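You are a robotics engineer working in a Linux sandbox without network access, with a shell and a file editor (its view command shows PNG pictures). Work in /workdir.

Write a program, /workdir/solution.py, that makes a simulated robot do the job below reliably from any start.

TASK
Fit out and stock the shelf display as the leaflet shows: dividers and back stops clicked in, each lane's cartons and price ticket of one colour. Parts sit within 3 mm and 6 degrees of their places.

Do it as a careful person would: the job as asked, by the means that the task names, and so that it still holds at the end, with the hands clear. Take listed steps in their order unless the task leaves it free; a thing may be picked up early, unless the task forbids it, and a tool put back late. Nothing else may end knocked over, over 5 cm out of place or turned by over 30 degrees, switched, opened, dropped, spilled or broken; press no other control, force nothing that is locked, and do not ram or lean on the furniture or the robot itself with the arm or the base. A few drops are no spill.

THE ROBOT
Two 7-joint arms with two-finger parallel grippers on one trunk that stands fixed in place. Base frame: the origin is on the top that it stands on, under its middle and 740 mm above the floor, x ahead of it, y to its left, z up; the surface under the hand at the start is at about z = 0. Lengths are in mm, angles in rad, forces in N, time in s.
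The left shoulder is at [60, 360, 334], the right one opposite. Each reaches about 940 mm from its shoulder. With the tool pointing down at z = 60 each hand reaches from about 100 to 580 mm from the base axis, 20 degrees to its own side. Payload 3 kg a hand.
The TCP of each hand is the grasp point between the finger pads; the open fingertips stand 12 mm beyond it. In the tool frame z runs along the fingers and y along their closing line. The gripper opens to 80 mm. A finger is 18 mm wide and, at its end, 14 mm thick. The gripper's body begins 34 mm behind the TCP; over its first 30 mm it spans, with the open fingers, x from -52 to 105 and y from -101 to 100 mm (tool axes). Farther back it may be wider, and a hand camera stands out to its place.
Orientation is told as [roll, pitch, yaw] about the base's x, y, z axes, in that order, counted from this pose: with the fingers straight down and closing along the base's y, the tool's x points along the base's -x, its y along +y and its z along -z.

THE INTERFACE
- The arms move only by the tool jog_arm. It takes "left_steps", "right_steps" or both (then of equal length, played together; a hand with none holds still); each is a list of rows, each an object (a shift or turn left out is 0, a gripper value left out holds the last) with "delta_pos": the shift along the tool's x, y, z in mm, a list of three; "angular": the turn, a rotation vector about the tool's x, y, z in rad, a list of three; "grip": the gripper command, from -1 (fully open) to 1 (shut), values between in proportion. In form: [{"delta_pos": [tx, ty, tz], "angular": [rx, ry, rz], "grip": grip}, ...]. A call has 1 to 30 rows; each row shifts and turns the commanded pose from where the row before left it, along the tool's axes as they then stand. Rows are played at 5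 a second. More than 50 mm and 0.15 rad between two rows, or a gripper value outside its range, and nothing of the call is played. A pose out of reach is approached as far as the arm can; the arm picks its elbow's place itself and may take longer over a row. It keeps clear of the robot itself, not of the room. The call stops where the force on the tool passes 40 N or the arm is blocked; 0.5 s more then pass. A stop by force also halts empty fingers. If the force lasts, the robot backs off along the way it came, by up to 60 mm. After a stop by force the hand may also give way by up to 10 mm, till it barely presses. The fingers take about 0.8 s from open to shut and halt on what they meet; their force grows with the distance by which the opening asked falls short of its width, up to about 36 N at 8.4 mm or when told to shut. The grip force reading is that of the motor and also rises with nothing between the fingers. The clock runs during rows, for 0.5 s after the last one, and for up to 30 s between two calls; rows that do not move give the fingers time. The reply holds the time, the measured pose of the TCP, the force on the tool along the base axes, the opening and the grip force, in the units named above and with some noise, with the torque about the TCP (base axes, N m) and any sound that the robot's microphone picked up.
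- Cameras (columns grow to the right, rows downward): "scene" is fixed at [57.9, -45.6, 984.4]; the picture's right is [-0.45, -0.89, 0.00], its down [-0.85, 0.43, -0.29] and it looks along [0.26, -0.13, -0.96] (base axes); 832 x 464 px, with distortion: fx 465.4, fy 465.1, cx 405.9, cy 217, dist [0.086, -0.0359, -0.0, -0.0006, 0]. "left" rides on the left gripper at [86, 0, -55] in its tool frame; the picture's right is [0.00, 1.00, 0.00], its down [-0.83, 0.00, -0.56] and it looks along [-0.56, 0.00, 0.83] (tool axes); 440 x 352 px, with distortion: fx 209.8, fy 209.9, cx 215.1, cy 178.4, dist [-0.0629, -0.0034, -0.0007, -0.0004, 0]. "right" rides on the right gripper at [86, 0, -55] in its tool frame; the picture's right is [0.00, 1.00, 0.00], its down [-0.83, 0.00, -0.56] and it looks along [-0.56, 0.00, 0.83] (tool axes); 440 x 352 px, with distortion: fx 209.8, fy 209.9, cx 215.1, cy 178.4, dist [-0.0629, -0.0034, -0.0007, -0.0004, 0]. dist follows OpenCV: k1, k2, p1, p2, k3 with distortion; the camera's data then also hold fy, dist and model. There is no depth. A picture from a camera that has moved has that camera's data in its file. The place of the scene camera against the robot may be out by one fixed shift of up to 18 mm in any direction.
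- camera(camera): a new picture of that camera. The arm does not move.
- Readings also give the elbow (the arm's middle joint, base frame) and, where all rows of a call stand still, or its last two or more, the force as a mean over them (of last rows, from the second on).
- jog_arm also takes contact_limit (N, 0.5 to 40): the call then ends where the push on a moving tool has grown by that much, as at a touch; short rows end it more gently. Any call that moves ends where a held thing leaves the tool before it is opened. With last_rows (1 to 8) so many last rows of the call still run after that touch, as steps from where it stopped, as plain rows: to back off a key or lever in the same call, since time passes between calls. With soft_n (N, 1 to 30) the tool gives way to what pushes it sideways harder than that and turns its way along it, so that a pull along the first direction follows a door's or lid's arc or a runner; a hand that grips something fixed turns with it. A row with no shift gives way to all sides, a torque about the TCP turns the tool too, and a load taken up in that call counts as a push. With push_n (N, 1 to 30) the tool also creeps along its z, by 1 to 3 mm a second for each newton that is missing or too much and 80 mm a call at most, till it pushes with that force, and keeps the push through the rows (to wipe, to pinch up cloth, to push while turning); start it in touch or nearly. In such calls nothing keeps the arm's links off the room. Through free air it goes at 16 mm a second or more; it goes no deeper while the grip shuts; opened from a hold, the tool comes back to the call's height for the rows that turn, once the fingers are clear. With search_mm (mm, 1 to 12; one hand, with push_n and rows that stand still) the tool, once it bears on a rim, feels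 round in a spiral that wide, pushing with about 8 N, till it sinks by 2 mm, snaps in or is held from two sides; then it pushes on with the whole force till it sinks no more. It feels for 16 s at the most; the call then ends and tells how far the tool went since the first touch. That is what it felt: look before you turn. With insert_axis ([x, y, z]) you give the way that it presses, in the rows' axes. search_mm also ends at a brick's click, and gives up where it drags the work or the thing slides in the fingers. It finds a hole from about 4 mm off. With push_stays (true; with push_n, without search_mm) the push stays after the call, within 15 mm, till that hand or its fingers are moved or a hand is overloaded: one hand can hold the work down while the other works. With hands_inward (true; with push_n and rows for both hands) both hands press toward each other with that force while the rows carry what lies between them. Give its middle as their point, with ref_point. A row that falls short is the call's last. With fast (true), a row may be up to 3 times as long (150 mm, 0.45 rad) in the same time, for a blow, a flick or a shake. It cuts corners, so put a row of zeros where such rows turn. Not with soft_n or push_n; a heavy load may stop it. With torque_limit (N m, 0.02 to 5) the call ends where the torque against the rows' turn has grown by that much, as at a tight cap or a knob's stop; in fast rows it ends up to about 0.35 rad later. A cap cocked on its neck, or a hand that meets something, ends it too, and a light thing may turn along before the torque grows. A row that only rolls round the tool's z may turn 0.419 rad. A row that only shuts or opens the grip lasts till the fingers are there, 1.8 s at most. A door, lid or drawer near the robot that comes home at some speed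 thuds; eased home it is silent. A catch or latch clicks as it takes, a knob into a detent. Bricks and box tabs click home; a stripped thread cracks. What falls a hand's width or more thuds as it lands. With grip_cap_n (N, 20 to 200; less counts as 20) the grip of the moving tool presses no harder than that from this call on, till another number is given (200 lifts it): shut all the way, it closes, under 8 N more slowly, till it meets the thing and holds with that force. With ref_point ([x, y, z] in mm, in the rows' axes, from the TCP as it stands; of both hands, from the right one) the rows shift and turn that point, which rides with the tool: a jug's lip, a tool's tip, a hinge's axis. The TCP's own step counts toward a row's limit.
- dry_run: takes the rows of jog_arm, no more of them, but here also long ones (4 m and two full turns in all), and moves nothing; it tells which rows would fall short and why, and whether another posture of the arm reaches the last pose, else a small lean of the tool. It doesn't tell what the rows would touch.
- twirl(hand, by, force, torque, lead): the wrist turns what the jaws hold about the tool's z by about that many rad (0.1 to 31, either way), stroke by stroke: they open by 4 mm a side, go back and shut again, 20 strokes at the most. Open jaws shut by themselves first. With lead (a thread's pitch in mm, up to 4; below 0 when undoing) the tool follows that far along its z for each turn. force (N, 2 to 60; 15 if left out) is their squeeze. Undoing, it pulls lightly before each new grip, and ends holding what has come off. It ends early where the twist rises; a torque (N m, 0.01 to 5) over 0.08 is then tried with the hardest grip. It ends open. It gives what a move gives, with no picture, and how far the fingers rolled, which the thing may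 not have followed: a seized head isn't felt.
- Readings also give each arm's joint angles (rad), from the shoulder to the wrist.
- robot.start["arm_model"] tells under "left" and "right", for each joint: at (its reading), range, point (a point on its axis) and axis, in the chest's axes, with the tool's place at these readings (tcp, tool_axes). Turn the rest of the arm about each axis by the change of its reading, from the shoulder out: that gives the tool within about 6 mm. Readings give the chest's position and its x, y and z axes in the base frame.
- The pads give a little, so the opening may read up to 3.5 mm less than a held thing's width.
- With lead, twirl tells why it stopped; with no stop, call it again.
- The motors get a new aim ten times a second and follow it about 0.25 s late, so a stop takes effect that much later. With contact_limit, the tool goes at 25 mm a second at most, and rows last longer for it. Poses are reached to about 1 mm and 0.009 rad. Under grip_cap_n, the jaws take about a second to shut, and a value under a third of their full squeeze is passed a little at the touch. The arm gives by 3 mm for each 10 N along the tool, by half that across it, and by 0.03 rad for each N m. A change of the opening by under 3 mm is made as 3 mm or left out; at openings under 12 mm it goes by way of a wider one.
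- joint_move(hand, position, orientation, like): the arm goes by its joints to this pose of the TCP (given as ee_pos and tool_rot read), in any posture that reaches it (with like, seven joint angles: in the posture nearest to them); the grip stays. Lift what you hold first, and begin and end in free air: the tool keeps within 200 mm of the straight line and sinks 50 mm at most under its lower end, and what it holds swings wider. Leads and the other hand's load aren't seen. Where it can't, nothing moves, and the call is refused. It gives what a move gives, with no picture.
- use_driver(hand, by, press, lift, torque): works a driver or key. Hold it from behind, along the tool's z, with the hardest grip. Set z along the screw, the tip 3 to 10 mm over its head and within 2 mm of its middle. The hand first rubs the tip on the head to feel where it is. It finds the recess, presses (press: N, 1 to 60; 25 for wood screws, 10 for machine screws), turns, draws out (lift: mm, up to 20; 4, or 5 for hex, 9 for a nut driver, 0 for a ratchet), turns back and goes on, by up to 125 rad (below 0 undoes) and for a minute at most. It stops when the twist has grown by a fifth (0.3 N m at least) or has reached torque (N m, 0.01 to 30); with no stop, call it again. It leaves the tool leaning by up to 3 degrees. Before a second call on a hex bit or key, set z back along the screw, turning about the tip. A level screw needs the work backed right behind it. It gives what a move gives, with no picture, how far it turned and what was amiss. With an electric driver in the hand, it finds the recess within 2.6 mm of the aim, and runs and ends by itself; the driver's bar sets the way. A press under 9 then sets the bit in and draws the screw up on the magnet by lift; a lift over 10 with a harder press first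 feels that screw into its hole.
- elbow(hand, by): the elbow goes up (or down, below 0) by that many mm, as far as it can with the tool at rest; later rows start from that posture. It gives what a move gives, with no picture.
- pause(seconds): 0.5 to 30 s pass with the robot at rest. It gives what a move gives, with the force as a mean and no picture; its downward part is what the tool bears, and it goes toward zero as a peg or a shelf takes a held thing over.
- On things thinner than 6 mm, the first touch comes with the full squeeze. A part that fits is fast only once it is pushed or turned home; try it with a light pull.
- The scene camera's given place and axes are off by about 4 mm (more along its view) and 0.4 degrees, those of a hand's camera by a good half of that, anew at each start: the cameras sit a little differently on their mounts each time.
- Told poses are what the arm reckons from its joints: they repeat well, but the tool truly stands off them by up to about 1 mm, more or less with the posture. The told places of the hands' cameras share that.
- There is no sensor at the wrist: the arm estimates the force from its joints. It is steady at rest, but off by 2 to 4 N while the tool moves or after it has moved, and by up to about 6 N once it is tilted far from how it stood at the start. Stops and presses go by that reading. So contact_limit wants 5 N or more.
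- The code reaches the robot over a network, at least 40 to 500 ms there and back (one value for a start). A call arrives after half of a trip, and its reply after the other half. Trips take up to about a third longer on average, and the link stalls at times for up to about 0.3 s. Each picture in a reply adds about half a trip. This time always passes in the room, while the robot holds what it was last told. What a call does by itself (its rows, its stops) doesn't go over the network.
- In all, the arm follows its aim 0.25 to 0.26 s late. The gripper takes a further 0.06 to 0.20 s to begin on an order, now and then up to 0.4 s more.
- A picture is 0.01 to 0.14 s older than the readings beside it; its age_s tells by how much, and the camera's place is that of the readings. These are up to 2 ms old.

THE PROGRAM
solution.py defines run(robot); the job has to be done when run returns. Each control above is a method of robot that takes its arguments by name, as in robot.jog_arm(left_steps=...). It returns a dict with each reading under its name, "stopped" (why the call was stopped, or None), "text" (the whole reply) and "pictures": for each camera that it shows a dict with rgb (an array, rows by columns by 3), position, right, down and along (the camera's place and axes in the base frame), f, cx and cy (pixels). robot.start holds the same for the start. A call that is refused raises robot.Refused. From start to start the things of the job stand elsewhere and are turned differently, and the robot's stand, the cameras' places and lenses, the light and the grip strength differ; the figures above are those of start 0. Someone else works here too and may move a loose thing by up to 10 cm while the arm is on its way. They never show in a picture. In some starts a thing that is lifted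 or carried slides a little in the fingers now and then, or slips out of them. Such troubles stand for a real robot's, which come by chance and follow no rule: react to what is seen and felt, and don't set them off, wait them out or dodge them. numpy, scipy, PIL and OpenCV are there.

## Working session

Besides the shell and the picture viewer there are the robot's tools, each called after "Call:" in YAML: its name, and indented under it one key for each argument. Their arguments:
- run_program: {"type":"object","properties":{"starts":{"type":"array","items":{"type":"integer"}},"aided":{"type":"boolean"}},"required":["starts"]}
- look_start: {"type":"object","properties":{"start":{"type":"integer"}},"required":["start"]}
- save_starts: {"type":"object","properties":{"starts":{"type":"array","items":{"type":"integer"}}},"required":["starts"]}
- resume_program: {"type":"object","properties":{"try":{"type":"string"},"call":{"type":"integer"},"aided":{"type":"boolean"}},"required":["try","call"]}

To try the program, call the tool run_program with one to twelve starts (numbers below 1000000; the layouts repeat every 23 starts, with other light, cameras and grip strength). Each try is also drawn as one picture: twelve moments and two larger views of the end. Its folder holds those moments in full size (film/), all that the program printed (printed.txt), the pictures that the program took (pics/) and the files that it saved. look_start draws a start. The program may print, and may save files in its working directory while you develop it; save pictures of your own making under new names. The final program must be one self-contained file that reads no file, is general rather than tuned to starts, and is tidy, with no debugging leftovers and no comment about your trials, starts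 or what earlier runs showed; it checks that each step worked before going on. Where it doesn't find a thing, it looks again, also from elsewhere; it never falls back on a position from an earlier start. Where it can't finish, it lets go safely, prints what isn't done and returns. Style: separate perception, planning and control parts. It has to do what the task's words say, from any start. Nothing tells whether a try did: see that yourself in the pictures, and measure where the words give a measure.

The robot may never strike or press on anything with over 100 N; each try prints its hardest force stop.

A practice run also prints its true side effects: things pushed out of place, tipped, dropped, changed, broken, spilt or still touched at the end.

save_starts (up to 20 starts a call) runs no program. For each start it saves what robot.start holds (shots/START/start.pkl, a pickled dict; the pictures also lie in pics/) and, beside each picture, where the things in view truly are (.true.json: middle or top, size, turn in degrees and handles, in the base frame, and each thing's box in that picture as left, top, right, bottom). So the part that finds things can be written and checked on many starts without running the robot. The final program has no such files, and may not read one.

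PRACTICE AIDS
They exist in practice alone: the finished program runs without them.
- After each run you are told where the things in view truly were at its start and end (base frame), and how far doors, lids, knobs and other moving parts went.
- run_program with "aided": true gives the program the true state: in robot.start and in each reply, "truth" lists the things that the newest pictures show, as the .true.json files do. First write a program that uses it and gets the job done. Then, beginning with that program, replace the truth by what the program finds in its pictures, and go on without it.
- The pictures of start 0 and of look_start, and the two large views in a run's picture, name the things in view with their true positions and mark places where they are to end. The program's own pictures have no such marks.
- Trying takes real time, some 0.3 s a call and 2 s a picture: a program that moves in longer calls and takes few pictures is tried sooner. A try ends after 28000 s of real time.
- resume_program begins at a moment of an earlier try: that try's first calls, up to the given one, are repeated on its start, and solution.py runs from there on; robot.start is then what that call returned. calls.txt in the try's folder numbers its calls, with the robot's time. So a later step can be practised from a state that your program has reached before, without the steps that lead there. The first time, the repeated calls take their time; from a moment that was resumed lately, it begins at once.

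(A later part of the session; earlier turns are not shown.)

```bash
cd /workdir; cat src/e_zwatch.py src/d_models.py
```

```text
# =============================================================================
# PERCEPTION: keeping up with what moves
# =============================================================================

FOUND = 0.3  # the least score of a part that is found anew
NEIGHBOURHOOD = 150.0
STRAYING = {FENCE: 1.8, TICKET: 2.0, CARTON: 2.3, HEADER: 4.2}  # a leaning part seems shifted as far as its top is
FREE_STANDING = [(STOP, "purple")] + [(CARTON, colour) for colour in LANE_COLOURS]


@dataclass
class Sighting(Fit):
    """A part's fit, how well the colours bear it out (0 for white parts), and a score from all the evidence."""
    tint: float
    score: float

    def is_above(self, match):
        return self.seen >= ENOUGH_EDGES and self.match >= match

    def is_below(self, match):
        return self.seen >= ENOUGH_EDGES and self.match < match

    def is_gone(self):
        return self.is_below(0.25) and self.tint <= 0


class Watch:
    """Keeps what is known of the workplace in step with new pictures."""

    def __init__(self, place):
        self.place = place

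    def locate(self, part, views, doubt, free=False, turned=np.eye(4)):
        """Fits a part near its known pose; only a `free` fit changes its height and its tilt."""
        kind, where, others = part.kind, part.pose @ turned, self.place.things([part])
        doubts = (doubt, doubt, 2 * doubt / kind.size[:2].max(), min(doubt, 4.0), *[min(doubt / 35, 0.12)] * 2)
        count = 6 if free else 3
        for _ in range(4 if free else 1):
            found = fit(part.edges, kind.boxes, where, views, doubts[:count], ALL_MOVES[:count], others)
            where, is_steady = found.pose, not differ(kind, where, found.pose, 1.0, 0.03)
            if is_steady:
                break
        where = right_way_up(views, part, where, others)
        tint = 0.0 if part.colour == "white" else agreement(views, kind, part.colour, where, others)
        trust = 0.64 if part.colour == "white" else ramp(tint, 0, 0.5)
        match = found.match * (1 - 0.25 * (kind is TICKET) * ramp(where[2, 2], -0.3, -0.7))  # they seldom land on their heads
        return Sighting(where, match, found.seen, tint, trust * match * found.seen / (found.seen + 60))

    def review(self, part, views, doubt=1.5):
        """A sighting of a part as it is thought to rest, unless it is seen much better in some other way."""
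        kind, near = part.kind, self.locate(part, views, doubt)
        ends = [np.eye(4)] + [kind.upside_down] * (kind is TICKET and not is_upright(part.pose))
        leans = (0.0, -0.22, 0.22) if kind in (FENCE, TICKET) else (0.0,)
        far = [self.locate(part, views, 2.5 if lean else 7.0, True, end @ pose(turn=rot_x(lean)))
               for end in ends for lean in leans]
        lead = 0.0 if differ(kind, part.pose, self.place.settled(kind, part.pose), 3.0, 0.25) else 0.15
        far = [one for one in far if one.beats(near, lead) and self.place.could_rest(part, one.pose)]
        return max(far, key=lambda one: one.match, default=near)

    def locate_board(self, board, views, doubt):
        """A board's pose as these pictures give it, its height included; None if they show that it is not there."""
        place, where, fixed = self.place, self.place.boards[board], self.place.fixtures(board)
        if board is not BASE and not fixed:
            return where
        model, others = place.model(board), place.things([board] + fixed)
        near, far = (fit(*model, where, views, (by, by, by / 120, 0.8), LEVEL_MOVES, others) for by in (1.5, doubt))
        found = far if far.match > 1.15 * near.match else near
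        if found.seen < 2 * ENOUGH_EDGES:
            return where
        if found.match < 0.3:
            return None
        place.move(board, found.pose)
        return found.pose

    def _find_board(self, board, views):
        """Looks all over for a board that someone has moved; a holder is known by the coloured parts in its clips."""
        place, before = self.place, self.place.boards[board]
        if board is BASE:
            return find_base(views)
        guesses = [where @ like @ inverse(part.pose) @ before for part in place.fixtures(board) if part.colour != "white"
                   for _, where in find_loose(views, part.kind, part.colour, part.kind.rests[:1], place.holder_height, Boxes())
                   for like in part.kind.likenesses]
        return find_holder(place.model(board), [guess for guess in guesses
                                                if np.all(np.array(apart(before, guess)) < (150, 1.5))], views)

    def locate_held(self, part, held, view, lead):
        """A part's pose in the tool's frame. It counts as having slid down if that matches better by `lead`."""
        (x, y, z), tcp, where = view.tool[:3, :3].T, view.tool[:3, 3], view.tool @ held
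        others = self.place.things()

        def fitted(guess, direction, *doubts):
            moves = np.array([[*direction, 0, 0, 0], [0, 0, 0, *y], [*np.cross(y, direction), 0, 0, 0], [*y, 0, 0, 0],
                              [0, 0, 0, *x], [0, 0, 0, *z]])
            return fit(part.edges, part.kind.boxes, guess, [view], (*doubts, 0.8, 0.012, 0.012), moves, others, tcp)

        across, down = unit(np.cross(y, apply(where, part.kind.middle) - view.eye)), unit(y * y[2] - Z)
        still = fitted(where, across, 1.5, 0.02, 0.9)
        if still.seen < ENOUGH_EDGES:
            return held
        slid = [fitted(shifted(where, by * down), down, 4.0, 0.15, 0.9) for by in (3, 10, 17)]
        slid.append(fitted(where, across, 3.0, 0.25, 1.5))
        slid = [one for one in slid if one.match > still.match + lead and one.beats(still, 0.0)
                and part.kind.boxes.at(one.pose).distance(apply(view.tool, PAD_POINTS)).min() < 0]
        return inverse(view.tool) @ max(slid, key=lambda one: one.match, default=still).pose

    def locate_offered(self, part, where, view, giving):
        """The pose of a part that the other hand holds out."""
        return fit(part.edges, part.kind.boxes, where, [view], (3, 3, 0.03, 3, 0.03, 0.03), ALL_MOVES, giving).pose

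    def surprises(self, view, point):
        """Spots near a point where a picture misses a free-standing part, or shows one where none is known."""
        place = self.place
        spots = [part.middle() for part in place.parts if (part.kind, part.colour) in FREE_STANDING and not part.seat
                 and is_near(part.middle(), point) and self.locate(part, [view], 4.0).is_gone()]
        known = Boxes.joined(part.boxes() for part in place.parts).grown(6.0)
        rest = view.without(known)
        known += (LEAFLET_BOXES.at(place.leaflet) + BASE_BULK.at(place.base) + FOOT_ROOM).grown(15.0)
        for _, colour in FREE_STANDING:
            patches = cv2.morphologyEx((rest.votes(colour) > 0.8).astype(np.uint8), cv2.MORPH_OPEN, np.ones((7, 7)))
            _, _, stats, centres = cv2.connectedComponentsWithStats(patches)
            for area, centre in zip(stats[1:, cv2.CC_STAT_AREA], centres[1:]):
                spot = view.at_height(centre, 30.0)
                size = area * (np.linalg.norm(spot - view.eye) / view.focal[0]) ** 2
                if (size > 700 and is_near(spot, point) and place.is_open_ground(spot)
                        and not known.blocks(view.eye, spot[None])[0]):
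                    spots.append(spot)
        return spots

    def update(self, views, point):
        """Goes by pictures from several sides of a point: finds the boards and the parts there anew."""
        place = self.place
        for board, before in list(place.boards.items()):
            if self.locate_board(board, views, 8.0) is None and (where := self._find_board(board, views)) is not None:
                place.move(board, where)
                place.homes[board] = place.boards[board] @ inverse(before) @ place.homes[board]
        sightings = {part: self.review(part, views, 6.0 if part.is_loose() else 1.5)
                     for part in place.parts if is_near(part.middle(), point, 90.0)}
        for part, found in sightings.items():
            if found.is_above(0.45):
                self._accept(part, found.pose, not is_near(part.middle(), point) or found.seen < 2 * ENOUGH_EDGES)
        doubtful = {part: found for part, found in sightings.items() if found.is_gone() or found.is_below(due_match(part))}
        unseen = [part for part in place.parts if (part.kind, part.colour) in FREE_STANDING and not part.seat
                  and not (part in sightings and sightings[part].seen >= ENOUGH_EDGES)]
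        for part in self._search(views, doubtful, unseen):
            if part in doubtful and doubtful[part].is_gone() and doubtful[part].is_below(0.15):
                place.lose(part)

    def _accept(self, part, where, is_rough=False):
        """Notes a part where it is seen; one that needs no click and stands well within an open seat counts as seated."""
        place, kind = self.place, part.kind
        if part.seat and not has_strayed(kind, part.pose, where, is_rough):
            return
        settled = place.settled(kind, where)
        place.note(part, where if differ(kind, where, settled, 1.8, 0.06) else settled)
        for seat in [] if kind.clicks else place.open_seats(SEATS):
            home = place.base @ seat.pose
            if part in place.candidates(seat) and not differ(kind, home, where, 0.8 * STRAYING[kind], 0.06):
                place.note(part, home, seat)

    def _search(self, views, doubtful, unseen):
        """Looks for lost, doubtful and unseen parts wherever no other is known; returns those that were not found."""
        place, sought = self.place, self.place.lost + list(doubtful) + unseen
        for kind, colour in sorted({(part.kind, part.colour) for part in sought}, key=lambda one: (-one[0].size.sum(), one[1])):
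            owners = [part for part in sought if (part.kind, part.colour) == (kind, colour)]
            may_have_fallen = any(part not in unseen for part in owners)
            for score, where in Watch(place.without(doubtful))._strangers(views, kind, colour, may_have_fallen)[:len(owners)]:
                part = min(owners, key=lambda one: misplacement(kind, one.pose, where)[0] + 500 * (one in unseen))
                if score > max(1.3 * doubtful[part].score if part in doubtful else 0.0, FOUND + 0.1 * (part in unseen)):
                    owners.remove(part)
                    sought.remove(part)
                    self._accept(part, where)
        return sought

    def _strangers(self, views, kind, colour, may_have_fallen):
        """Scores and poses of the parts of a kind that the pictures show besides the known ones, the surest first."""
        place = self.place
        alike = Boxes.joined(part.boxes() for part in place.parts if part.colour == colour).grown(2.0)
        masked = [view.without(alike + LEAFLET_TILES.at(place.leaflet) if colour == "white" else alike) for view in views]
        flat = [where for _, where in find_loose(masked, kind, colour, kind.rests, place.floor_at, place.things())[:4]]
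        found = [self.review(Part(kind, colour, where), views) for where in flat + place.sockets(kind) * may_have_fallen]
        for spot in likely_spots(masked, colour, place.is_open_ground(MAP_POINTS)) if may_have_fallen else ():
            found += [self.review(Part(kind, colour, where), views) if kind is TICKET else
                      self.locate(Part(kind, colour, where), views, 4.0, free=True)
                      for where in tumbled_poses(masked, kind, colour, spot, place.solid())]
        stranger = Part(kind, colour, None)
        return separate([(one.score, one.pose) for one in found
                         if place.could_rest(stranger, one.pose) and place.is_open_ground(apply(one.pose, kind.middle))], kind)


def right_way_up(views, part, where, others):
    """A block's outline leaves open which end is its top: the upper one, unless its print tells otherwise."""
    kind = part.kind
    if len(kind.likenesses) == 1 or kind is TICKET:
        return where
    lead = print_lead(views, kind, part.colour, where, others) if kind.heading and abs(where[2, 2]) < 0.9 else where[2, 2]
    return where @ kind.upside_down if lead < -0.02 else where


def due_match(part):
    """How well a part should match to be trusted where it is; white parts and stops show poorly in their sockets."""
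    if part.is_loose():
        return 0.45
    return 0.0 if part.colour == "white" or part.kind is STOP else 0.3 if part.seat else 0.45


def is_near(spot, point, more=0.0):
    return np.linalg.norm((spot - point)[:2]) < NEIGHBOURHOOD + more


def has_strayed(kind, home, where, is_rough):
    """Whether a part that is seen at this pose has left its place, or leans in it."""
    return differ(kind, home, where, *((4.2, 0.14) if is_rough or kind.clicks else (STRAYING[kind], 0.09)))


def differ(kind, a, b, distance, angle):
    """Whether two poses of a part lie farther apart than this."""
    return bool(np.any(np.array(misplacement(kind, a, b)) > (distance, angle)))


# =============================================================================
# THE KIT: shapes of its parts, each upright on its origin with its front toward -y
# =============================================================================

PLATE = 7.0  # thickness of the base's plate
BOARD = 8.0  # thickness of the boards that the parts come on
CLIP_HEIGHT = 8.0
PITCH = 66.0
LANES = PITCH * np.array([-1, 0, 1])
DIVIDER_PLACES = PITCH * np.array([-1.5, -0.5, 0.5, 1.5])
HEADER_ROW, STOP_ROW, CARTON_ROWS, FENCE_ROW, TICKET_ROW = 86.0, 34.0, (-2.5, -39.5), -64.0, -88.0
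LANE_COLOURS = ("blue", "orange", "green")
HALF_TURN = pose(turn=rot_z(np.pi))
TICKET_PANEL = (21.1, 8.4, 27.3)  # half its width, and its lower and upper edge
BLEED = 0.3  # how far a bright background eats into a block's outline


def base_model():
    """The base's edges and boxes: a plate with walled sockets, which narrow from their mouths to the parts' size."""
    lines, spans = [], [(-113, 113, -98, 98, 0, PLATE)]
    floor, mouth, outer = 0.45, 1.5, 3.5

    def wall(a, b, outward, height, corners=(0, 0), free=True):
        a, b, outward = np.array([*a, PLATE]), np.array([*b, PLATE]), np.array([*outward, 0.0])
        for facing, low, high in ((-outward, floor, mouth), (outward, outer, outer))[:1 + free]:
            for shift, cue in ((low * outward, "dark"), (high * outward + height * Z, "light")):
                lines.append(Edges.line(a + shift, b + shift, facing, -Z, cue))
        along = outer * unit(b - a)
        spans.append(np.column_stack([a - corners[0] * along + mouth * outward,
                                      b + corners[1] * along + outer * outward + height * Z]).ravel())

    def slot(x, y, kind, free_ends=True):
        length, width = kind.size[:2] / 2
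        for side in (-1, 1):
            wall((x - length, y + side * width), (x + length, y + side * width), (0, side), kind.rim)
            wall((x + side * length, y - width), (x + side * length, y + width), (side, 0), kind.rim, (1, 1), free_ends)

    def seat(x, closed, open_end, kind, free_sides=True):
        width, back = kind.size[0] / 2, np.sign(closed - open_end)
        wall((x - width, closed), (x + width, closed), (0, back), kind.rim)
        for side in (-1, 1):
            inner = x + side * width
            wall((inner, closed), (inner, open_end), (side, 0), kind.rim, (1, 0), free_sides or abs(inner) > 100)

    for x in DIVIDER_PLACES:
        seat(x, 70, 58, DIVIDER)
        seat(x, -70, -58, DIVIDER, False)
    for x in LANES:
        seat(x, STOP_ROW + 17, STOP_ROW - 17, STOP)
        slot(x, FENCE_ROW, FENCE, False)
        slot(x, TICKET_ROW, TICKET)
    slot(0, HEADER_ROW, HEADER)
    for side in (-1, 1):
        lines.append(Edges.line((-113, side * 98, PLATE - 0.5), (113, side * 98, PLATE - 0.5), Z, side * Y, "grey", 4))
        lines.append(Edges.line((side * 113, -98, PLATE - 0.5), (side * 113, 98, PLATE - 0.5), Z, side * X, "grey", 4))
    return Edges.joined(lines), Boxes.spanning(*spans)


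def pad_edges(opening):
    """The outline of the dark finger pads, in the tool's frame."""
    lines = []
    for side in (-1, 1):
        corners = [(x, 0.3 + side * (opening / 2 + y), z) for x, y, z in
                   ((-9.0, 2, -5.4), (-9.0, 8.36, -5.4), (8.6, 9.44, -4.5), (8.6, 9.27, 9.5), (8.6, 1.5, 9.5))]
        faces = ((-Z, -X), (-Z, side * Y), (X, side * Y), (X, Z))
        lines += [Edges.line(a, b, *pair, "dark", step=1.5) for a, b, pair in zip(corners, corners[1:], faces)]
    return Edges.joined(lines)


def leaflet_model():
    """The outline of the leaning A3 sheet and of its view from above, and the room that its stand takes."""
    lines = []
    for (left, right, low, high), cue in (((-210, 210, 0, 297), "grey"), (LEAFLET_PLAN, "dark")):
        corners = [(left, high, 0), (left, low, 0), (right, low, 0), (right, high, 0)]
        for a, b, side in zip(corners, corners[1:], (-X, -Y, X)):
            lines.append(Edges.line(a, b, Z, side, cue, crease=True, step=6))
    boxes = Boxes.spanning((-212, 212, 0, 300, -12, 2)).at(LEAFLET_SHEET)
    boxes += Boxes.spanning(*[(-212, 212, 10 + 0.577 * high, 215, 0, high) for high in (70, 140, 210)])
    return Edges.joined(lines).at(LEAFLET_SHEET), boxes


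class Kind:
    """A kind of part. `outline` gives its edges for a colour, and `sides` the turns that lay it on its other faces.

    `heading` gives the heights between which it bears more print than near its foot, and a size that no print passes."""

    def __init__(self, name, size, rim, colours, boxes=None, outline=None, sides=(), heading=None, clicks=False):
        self.name, self.size, self.rim, self.colours, self.clicks = name, np.array(size, float), rim, colours, clicks
        self.middle, self.heading = self.size[2] / 2 * Z, heading
        self.upside_down = pose(2 * self.middle, rot_y(np.pi))
        self.boxes = boxes or Boxes(self.middle, self.size / 2)
        self.edges = {colour: outline(colour) if outline else block_outline(size, colour) for colour in colours}
        self.skin = self.boxes.skin(4.0 if max(size) < 100 else 8.0)
        self.likenesses = [np.eye(4)] if boxes else [np.eye(4), HALF_TURN]
        self.rests = [np.eye(4)]
        for turn in sides:
            lying = pose(-turn @ self.middle, turn)
            self.rests.append(shifted(lying, -self.boxes.at(lying).corners()[..., 2].min() * Z))

    def rest_of(self, where):
        """The rest that is most like a pose, but for a turn about the vertical and for the part's symmetries."""
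        rests = [rest @ like for rest in self.rests for like in self.likenesses]
        return max(rests, key=lambda rest: rest[2, :3] @ where[2, :3])


def block_outline(size, colour):
    x, y, z = np.array(size) / (2, 2, 1) - BLEED * np.array([1, size[1] > 10, 1])
    low = BLEED * (size[1] < 10)
    return Edges.prism([(-y, low), (y, low), (y, z), (-y, z)], x, colour, 2.5 if x < 50 else 5)


def stop_outline(colour):
    return (Edges.prism([(-17, 0), (17, 0), (17, 6), (-13, 6), (-13, 58), (-17, 58)], 18, colour, 2.0)
            + Edges.prism([(-13, 6), (13, 6), (-13, 37.5)], 1.7, colour, 3.0))


def fence_outline(colour):
    """Only a fence's top is sure to look bright; its ends count for more, as they alone may show from above."""
    block = block_outline((44, 3, 38), colour)
    half, _, top = block.point.max(0)
    ends = [Edges.line((x, -1.5, top), (x, 1.5, top), Z, x * X, colour, 0.5, True, 0.6) for x in (-half, half)]
    block.cue[block.point[:, 2] < top - 0.1] = CUE["shaded"]
    return Edges.joined([block, *ends])


def ticket_outline(colour):
    """A ticket's outline, and that of the white panel on each of its faces."""
    half, low, high = TICKET_PANEL
    corners, lines = [(-half, low), (half, low), (half, high), (-half, high), (-half, low)], []
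    for side, (a, b, outward) in itertools.product((-1, 1), zip(corners, corners[1:], (-Z, X, Z, -X))):
        ends = [(x, 1.5 * side, z) for x, z in (a, b)]
        lines.append(Edges.line(*ends, side * Y, 0.01 * outward - side * Y, "light", 2.0, inset=2.0))
    return Edges.joined([block_outline((48, 3, 30), colour), *lines])


QUARTER = np.pi / 2
DIVIDER = Kind("divider", (7, 140, 50), 10, ("white",),
               Boxes.spanning((-3.5, 3.5, 0, 70, 0, 50), (-3.5, 3.5, -70, 0, 0, 27))
               + Boxes.spanning((-3.5, 3.5, 0, 73.7, -22, 0)).at(pose((0, -70, 27), rot_x(np.arctan2(23, 70)))),
               lambda colour: Edges.prism([(-70, 0), (70, 0), (70, 50), (0, 50), (-70, 27)], 3.5, colour, 3),
               (rot_y(QUARTER), rot_y(-QUARTER)), clicks=True)
STOP = Kind("back stop", (36, 34, 58), 6, ("purple",),
            Boxes.spanning((-18, 18, -17, -13, 0, 58), (-18, 18, -13, 17, 0, 6), (-2, 2, -13, 4, 6, 17),
                           (-2, 2, -13, -6, 17, 29)),
            stop_outline, (rot_x(QUARTER), rot_y(QUARTER), rot_y(-QUARTER), rot_x(-np.pi + np.arctan2(52, 30))),
            clicks=True)
FENCE = Kind("fence", (44, 3, 38), 10, ("white",), outline=fence_outline, sides=(rot_x(QUARTER),))
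CARTON = Kind("carton", (50, 34, 80), 0, LANE_COLOURS, sides=(rot_x(QUARTER), rot_y(QUARTER)), heading=(55, 73, 23))
TICKET = Kind("ticket", (48, 3, 30), 7, LANE_COLOURS, outline=ticket_outline, sides=(rot_x(QUARTER), rot_x(-QUARTER)))
HEADER = Kind("header", (200, 4, 125), 21, ("yellow",), sides=(rot_x(QUARTER),))


@dataclass(eq=False)
class Board:
    """A flat thing that parts stand on; its plate is the first of its boxes.

    `stands` are the kinds and poses of the parts that come in its clips, and `handles` those of pairs of walls by which
    it can be gripped. It may be slid by `leeway` mm from where it stood."""
    name: str
    boxes: Boxes
    stands: list
    handles: list = ()
    leeway: float = 0.0

    def __post_init__(self):
        self.plate, self.height = self.boxes[:1], 2 * self.boxes.half[0, 2]


def holder_boxes(plate, clips):
    return Boxes.spanning((*plate, 0, BOARD), *[(*clip, BOARD, BOARD + CLIP_HEIGHT) for clip in clips])


def wall_pairs(name, size, spots, floor, yaw=0.0):
    kind = Kind(name, size, 0, ("dark",))
    return [(kind, flat_pose(x, y, yaw, floor)) for x, y in spots]


BASE_EDGES, BASE_BOXES = base_model()
BASE_BULK = Boxes.spanning((-113, 113, -98, 98, 0, PLATE + 10), (-105, 105, 80, 92, 0, PLATE + 21))
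BASE = Board("base", BASE_BOXES, [],
             wall_pairs("header's slot", (18, 11, 21), [(x, HEADER_ROW) for x in LANES], PLATE)
             + wall_pairs("stop's seat", (18, 43, 6), [(x, STOP_ROW - 7) for x in LANES], PLATE, QUARTER)
             + wall_pairs("front slots", (18, 34, 7), [(x, (FENCE_ROW + TICKET_ROW) / 2) for x in LANES], PLATE), 85.0)
RACK_COLUMNS, TRAY_COLUMNS = (-69, -23, 23, 69), (-75, 0, 75)
RACK = Board("rack", holder_boxes((-103, 103, -80, 166), [(x - 10, x + 10, 149, 161) for x in (-74, 74)]
                                  + [(x - 7, x + 7, y - 8, y + 8) for x in RACK_COLUMNS for y in (-52, 52)]),
             [(DIVIDER, pose((x, 0, BOARD))) for x in RACK_COLUMNS] + [(HEADER, pose((0, 155, BOARD)))])
TRAY_CLIPS = [(x, y) for y in (0, -48) for x in TRAY_COLUMNS]
TRAY = Board("tray", holder_boxes((-113, 113, -70, 93), [(x - 13, x + 13, y - 5, y + 5) for x, y in TRAY_CLIPS]),
             [(TICKET if y else FENCE, pose((x, y, BOARD))) for x, y in TRAY_CLIPS],
             wall_pairs("tray's clip", (26, 10, CLIP_HEIGHT), TRAY_CLIPS, BOARD), 42.0)
TRAY_STOPS = [pose((x, 66, BOARD)) for x in TRAY_COLUMNS]
LEAFLET_SHEET = pose(turn=rot_x(np.pi / 3))
LEAFLET_PLAN = (61.5, 140.5, 13, 81.5)
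LEAFLET_EDGES, LEAFLET_BOXES = leaflet_model()
LEAFLET_TILES = Boxes.spanning(*[(x, x + 54, y, y + 62, -6, 0) for x in range(-216, 216, 54)
                                 for y in range(-8, 300, 62)]).at(LEAFLET_SHEET)


@dataclass(eq=False)
class Seat:
    """A part's place in the base's frame; `lane` counts from the left, for parts that go by colour."""
    kind: Kind
    pose: np.ndarray
    lane: int = None

    def colour(self, lanes):
        return self.kind.colours[0] if self.lane is None else lanes[self.lane]


def lane_seats(kind, y):
    return [Seat(kind, pose((LANES[lane], y, PLATE)), lane if len(kind.colours) > 1 else None) for lane in (0, 2, 1)]


# The leaflet's steps. Within a step the middle lane comes last, so that the fingers have neighbours only there.
STEPS = [[Seat(DIVIDER, pose((x, 0, PLATE))) for x in DIVIDER_PLACES],
         lane_seats(STOP, STOP_ROW), lane_seats(FENCE, FENCE_ROW), *[lane_seats(CARTON, y) for y in CARTON_ROWS],
         lane_seats(TICKET, TICKET_ROW), [Seat(HEADER, pose((0, HEADER_ROW, PLATE)))]]
SEATS = [seat for step in STEPS for seat in step]
```

```bash
cd /workdir; sed -n 1,140p src/c_edges.py; cat src/b_robot.py | sed -n 1,80p
```

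```text
# =============================================================================
# PERCEPTION: pictures, and fitting edge models to them
# =============================================================================

# Cues say how the inside of an edge differs from its outside, as weights on log R, G, B; the fourth number says
# how much an edge counts that differs in some other way.
CUE = {"dark": (-0.33, -0.34, -0.33, 0), "light": (0.33, 0.34, 0.33, 0), "grey": (-1.0, 0.0, 1.0, 0),
       "white": (-0.3, 0.3, 0.9, 0), "shaded": (-0.3, 0.3, 0.9, 0.8), "purple": (0.5, -1.5, 1.0, 0),
       "blue": (-1.0, 0.0, 1.0, 0), "green": (-1.0, 1.4, -0.4, 0), "orange": (1.5, -1.0, -0.5, 0),
       "yellow": (0.2, 0.8, -1.0, 0)}
PROFILE_STEP = 0.5
ENOUGH_EDGES = 30
PALM_SLOPE = 0.71  # in a hand's picture the palm begins this many focal lengths below the centre


class Edges:
    """Points on a model's edges, with the normals of the two faces that meet there.

    An edge is looked for where it is the model's outline; a crease also where it borders a face that looks up.
    The edge of something printed has opposite normals, like that of a sheet."""

    FIELDS = ("point", "along", "first", "second", "cue", "crease")

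    def __init__(self, point, along, first, second, cue, crease):
        self.point, self.along, self.first, self.second = point, along, first, second
        self.cue, self.crease = cue, crease

    @staticmethod
    def line(a, b, first, second, cue, step=2.5, crease=False, inset=1.0):
        a, b = np.array(a, float), np.array(b, float)
        length = np.linalg.norm(b - a)
        count = max(1, int(round(length / step)))
        share = (inset + (np.arange(count) + 0.5) / count * (length - 2 * inset)) / length
        same = [np.tile(np.asarray(v, float), (count, 1)) for v in (unit(b - a), unit(first), unit(second), CUE[cue])]
        return Edges(a + share[:, None] * (b - a), *same, np.full(count, crease))

    @staticmethod
    def prism(profile, half_width, cue, step=2.5):
        """A counter-clockwise (y, z) profile drawn out along x."""
        profile = np.array(profile, float)
        sides = np.roll(profile, -1, 0) - profile
        normals = unit(np.stack([0 * sides[:, 0], sides[:, 1], -sides[:, 0]], 1))
        lines = []
        for k, (corner, side, normal) in enumerate(zip(profile, sides, normals)):
            found = [([x, *corner], [x, *(corner + side)], normal, x * X) for x in (-half_width, half_width)]
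            if normals[k - 1] @ normal < 0.9 and np.cross(normals[k - 1], normal)[0] > 0:
                found.append(([-half_width, *corner], [half_width, *corner], normal, normals[k - 1]))
            lines += [Edges.line(*entry, cue, step, crease=True) for entry in found]
        return Edges.joined(lines)

    @staticmethod
    def joined(sets):
        sets = list(sets)
        return Edges(*(np.concatenate([getattr(s, key) for s in sets]) for key in Edges.FIELDS))

    def __len__(self):
        return len(self.point)

    def __add__(self, other):
        return Edges.joined([self, other])

    def __getitem__(self, which):
        return Edges(*(getattr(self, key)[which] for key in Edges.FIELDS))

    def at(self, where):
        turn = where[:3, :3].T
        return Edges(apply(where, self.point), self.along @ turn, self.first @ turn, self.second @ turn,
                     self.cue, self.crease)


def ramp(value, low, high):
    return np.clip((value - low) / (high - low), 0, 1)


# How well a pixel fits each colour: u = log(R/G), v = log(B/G), light is measured against the bench's.
WOOD = np.array([0.19, -0.30])
COLOURS = {
    "wood": lambda u, v, light: ramp(np.hypot(u - WOOD[0], v - WOOD[1]), 0.2, 0.12),
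    "blue": lambda u, v, light: ramp(v + 0.3 * u, 0.08, 0.22) * ramp(u + 0.25 * v, 0.14, 0.04),
    "purple": lambda u, v, light: ramp(v + u, 0.25, 0.45) * ramp(u, -0.02, 0.08) * ramp(v, 0.05, 0.2),
    "green": lambda u, v, light: ramp(u, 0.1, -0.12) * ramp(v, -0.1, -0.22) * ramp(v + u, -0.85, -0.7) ** (u > -0.2),
    "yellow": lambda u, v, light: ramp(v, -0.65, -0.95) * ramp(u, -0.2, -0.05) * ramp(u, 0.36, 0.26),
    "orange": lambda u, v, light: ramp(u, 0.28, 0.39) * ramp(v, -0.28, -0.4),
    "grey": lambda u, v, light: ramp(np.hypot(u + 0.06, v - 0.06), 0.3, 0.2),
    "white": lambda u, v, light: ramp(np.hypot(u, v), 0.22, 0.12) * ramp(light, 0.6, 0.95),
}


class View:
    """A hand camera's picture, with the camera's pose and how the robot stood."""

    def __init__(self, picture, hand=None, opening=FULL_OPENING, joints=None):
        self.rgb = np.ascontiguousarray(picture["rgb"])
        self.smooth = cv2.GaussianBlur(self.rgb.astype(np.float32), (0, 0), 0.6)
        left, _, right = np.linalg.svd(np.array([picture["right"], picture["down"], picture["along"]], float).T)
        self.camera = pose(picture["position"], left @ right)
        self.focal = np.array([picture["f"], picture.get("fy", picture["f"])], float)
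        self.centre = np.array([picture["cx"], picture["cy"]], float)
        self.lens = np.array(picture.get("dist", np.zeros(5)), float)
        self.hand, self.opening, self.joints, self.tool = hand, opening, joints, None
        self.depth = np.full(self.rgb.shape[:2], np.inf, np.float32)
        self._tints, self._shares, self._votes = None, {}, {}

    @property
    def eye(self):
        return self.camera[:3, 3]

    def pixels(self, points):
        """Where points appear; those behind the camera or far outside its field land outside the picture."""
        local = (np.asarray(points, float) - self.eye) @ self.camera[:3, :3]
        flat = local[..., :2] / np.maximum(local[..., 2:], 1.0)
        x, y = flat[..., 0], flat[..., 1]
        r2 = np.minimum(x * x + y * y, 2.2)
        k1, k2, p1, p2, k3 = self.lens
        tangential = np.stack([2 * p1 * x * y + p2 * (r2 + 2 * x * x), p1 * (r2 + 2 * y * y) + 2 * p2 * x * y], -1)
        radial = 1 + k1 * r2 + k2 * r2 ** 2 + k3 * r2 ** 3
        return (flat * radial[..., None] + tangential * (r2 < 2.2)[..., None]) * self.focal + self.centre

    def at_height(self, pixels, z):
        """The points at height z that the pixels show."""
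        pixels = np.asarray(pixels, float)
        flat = cv2.undistortPointsIter(((pixels - self.centre) / self.focal).reshape(-1, 1, 2), np.eye(3), self.lens,
                                       None, None, (cv2.TERM_CRITERIA_COUNT, 20, 0)).reshape(pixels.shape)
        rays = np.concatenate([flat, np.ones(flat.shape[:-1] + (1,))], -1) @ self.camera[:3, :3].T
        return self.eye + rays * (z - self.eye[2]) / np.minimum(rays[..., 2:], -1e-3)

    def paint(self, image, outline, value=1.0, origin=(0, 0)):
        """Fills the convex hull of some points in an image whose first pixel is the picture's `origin`."""
        corners = np.clip(self.pixels(outline) - origin, -3000, 3000)
        hull = cv2.convexHull(np.round(corners * 8).astype(np.int32))
        cv2.fillConvexPoly(image, hull, float(value), cv2.LINE_8, 3)

    def mount_at(self, mount):
        """Sets the camera on its tool, and notes how far it sees before the robot is in its way."""
        self.camera = self.tool @ mount
        shapes = list(finger_boxes(self.opening).grown(0.7).at(self.tool).corners())
        circle = rot_z(np.arange(12) * np.pi / 6)[:, :, 0]
        for hand in HANDS:


# =============================================================================
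# THE ROBOT'S BODY: kinematics and shape
# =============================================================================

HANDS = ("left", "right")
SHOULDER = {"left": np.array([60.0, 360.0, 334.0]), "right": np.array([60.0, -360.0, 334.0])}
JOINT_SIGN = {"left": np.array([-1.0, 1, -1, 1, -1, 1, -1]), "right": np.ones(7)}
MIRROR = {"left": np.array([1.0, -1, 1]), "right": np.ones(3)}
JOINT_LOW = np.array([-2.862, -1.728, -2.862, 0.105, -2.862, -0.576, -3.648])
JOINT_HIGH = np.array([2.862, 1.728, 2.862, 3.037, 2.862, 2.7, 2.077])
UPPER_ARM = np.array([82.5, 0.0, 316.0])
FOREARM = np.array([-82.5, 0.0, 384.0])
WRIST_TO_TCP = np.array([-88.0, 0.0, 207.0])
FULL_OPENING = 80.0
FINGER_REACH = 12.0

# Spheres (x, y, z, radius) that wrap the right arm's links, in the frames of link_frames().
LINK_SPHERES = [
    [(0, 0, -300, 76), (0, 0, -240, 66), (-70, 30, -290, 72), (-70, -30, -290, 72)],
    [(0, -74, 0, 58), (0, -30, -10, 60), (0, -30, -65, 58), (0, -8, -120, 58), (0, 0, -170, 58)],
    [(0, 74, 0, 58), (0, 30, 10, 60), (0, 30, 65, 58), (0, 8, 120, 58), (0, 0, 170, 58)],
    [(0, 0, 216, 58), (20, 10, 260, 58), (82, 60, 316, 54), (70, 20, 305, 56)],
    [(0, -20, 0, 56), (0, -60, 0, 54), (-45, -25, 35, 58), (-82, 0, 75, 58), (-82, 0, 120, 58)],
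    [(0, 0, -220, 58), (0, 45, -180, 52), (0, 78, -135, 42), (0, 88, -95, 42), (0, 85, -50, 45), (0, 78, 0, 54)],
    [(0, 0, 0, 56), (-45, 0, 0, 54), (-88, 0, -42, 52), (-88, 0, 0, 50), (-88, 0, 40, 50)],
    [(0, 0, -130, 50), (0, 68, -125, 36), (0, -68, -125, 36)]
    + [(0, y, z, 38) for y in (-72, -24, 24, 72) for z in (-90, -60)]
    + [(55, 0, -95, 25), (86, 0, -62, 26), (0, 40, -12, 26), (0, -40, -12, 26)],
]
SPHERE_LINK = np.concatenate([[link] * len(spheres) for link, spheres in enumerate(LINK_SPHERES)])
SPHERES = np.concatenate(LINK_SPHERES).astype(float)
HAND_LINK = 7
TRUNK = (Boxes.spanning((-70, 77, -30, 30, 0, 106), (-45, 45, -45, 45, 0, 118))
         + Boxes.spanning((-30, 30, -25, 25, 0, 1200)).at(pose((0, 0, 100), rot_y(-0.22))))

# The robot keeps its hands off its trunk, and out of a drum round each arm's foot.
FOOT_ROOM = TRUNK + Boxes.joined(
    Boxes.spanning((-103, 103, -20, 20, 0, 150)).at(flat_pose(*SHOULDER[hand][:2], k * np.pi / 8))
    for hand in HANDS for k in range(8))

PALM = Boxes.spanning((-23, 23, -103, 103, -50, -34), (-31, 31, -103, 103, -112, -50), (-53, -30, -19, 19, -81, -43),
                      (74, 108, -14, 14, -81, -48), (28, 80, -8, 8, -100, -68), (-48, 48, -92, 92, -160, -112))


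# A finger's lengths from its tip on: half its width, its near and far side from the pad's face, and its span along z.
FINGER = ((9, 0, 14.5, (9, 12)), (9, 0, 15.8, (4.5, 9)), (9, 0, 17.5, (-3, 4.5)), (9.5, 6, 19.3, (-9, -3)),
          (10, 10, 24, (-16, -9)), (11, 4, 28, (-34, -16)))
PAD_POINTS = grid_of(np.arange(-8.5, 9), [0.0], np.arange(-2.5, 12))  # one to a square mm


def finger_boxes(opening):
    inner = opening / 2
    return Boxes.spanning(*[(-half, half, side * (inner + near), side * (inner + far), *span) for side in (-1, 1)
                            for half, near, far, span in FINGER])


def hand_boxes(opening):
    return PALM + finger_boxes(opening)


def link_frames(hand, joints):
    """(origin, axes) of the foot and the seven links, for one posture or an array of them."""
    q = np.asarray(joints, float) * JOINT_SIGN[hand]
    shoulder = np.broadcast_to(SHOULDER[hand], q.shape[:-1] + (3,))
    r1 = rot_z(q[..., 0])
    r2 = r1 @ rot_y(q[..., 1])
    r3 = r2 @ rot_z(q[..., 2])
    r4 = r3 @ rot_y(q[..., 3])
    r5 = r4 @ rot_z(q[..., 4])
    r6 = r5 @ rot_y(q[..., 5])
    elbow = shoulder + r3 @ UPPER_ARM
    wrist = elbow + r4 @ FOREARM
    return [(shoulder, rot_z(0 * q[..., 0])), (shoulder, r1), (shoulder, r2), (shoulder, r3), (elbow, r4),
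            (wrist, r5), (wrist, r6), (wrist + r6 @ WRIST_TO_TCP, r6 @ rot_z(q[..., 6]))]


def tool_pose(hand, joints):
    return pose(*link_frames(hand, joints)[HAND_LINK])
```

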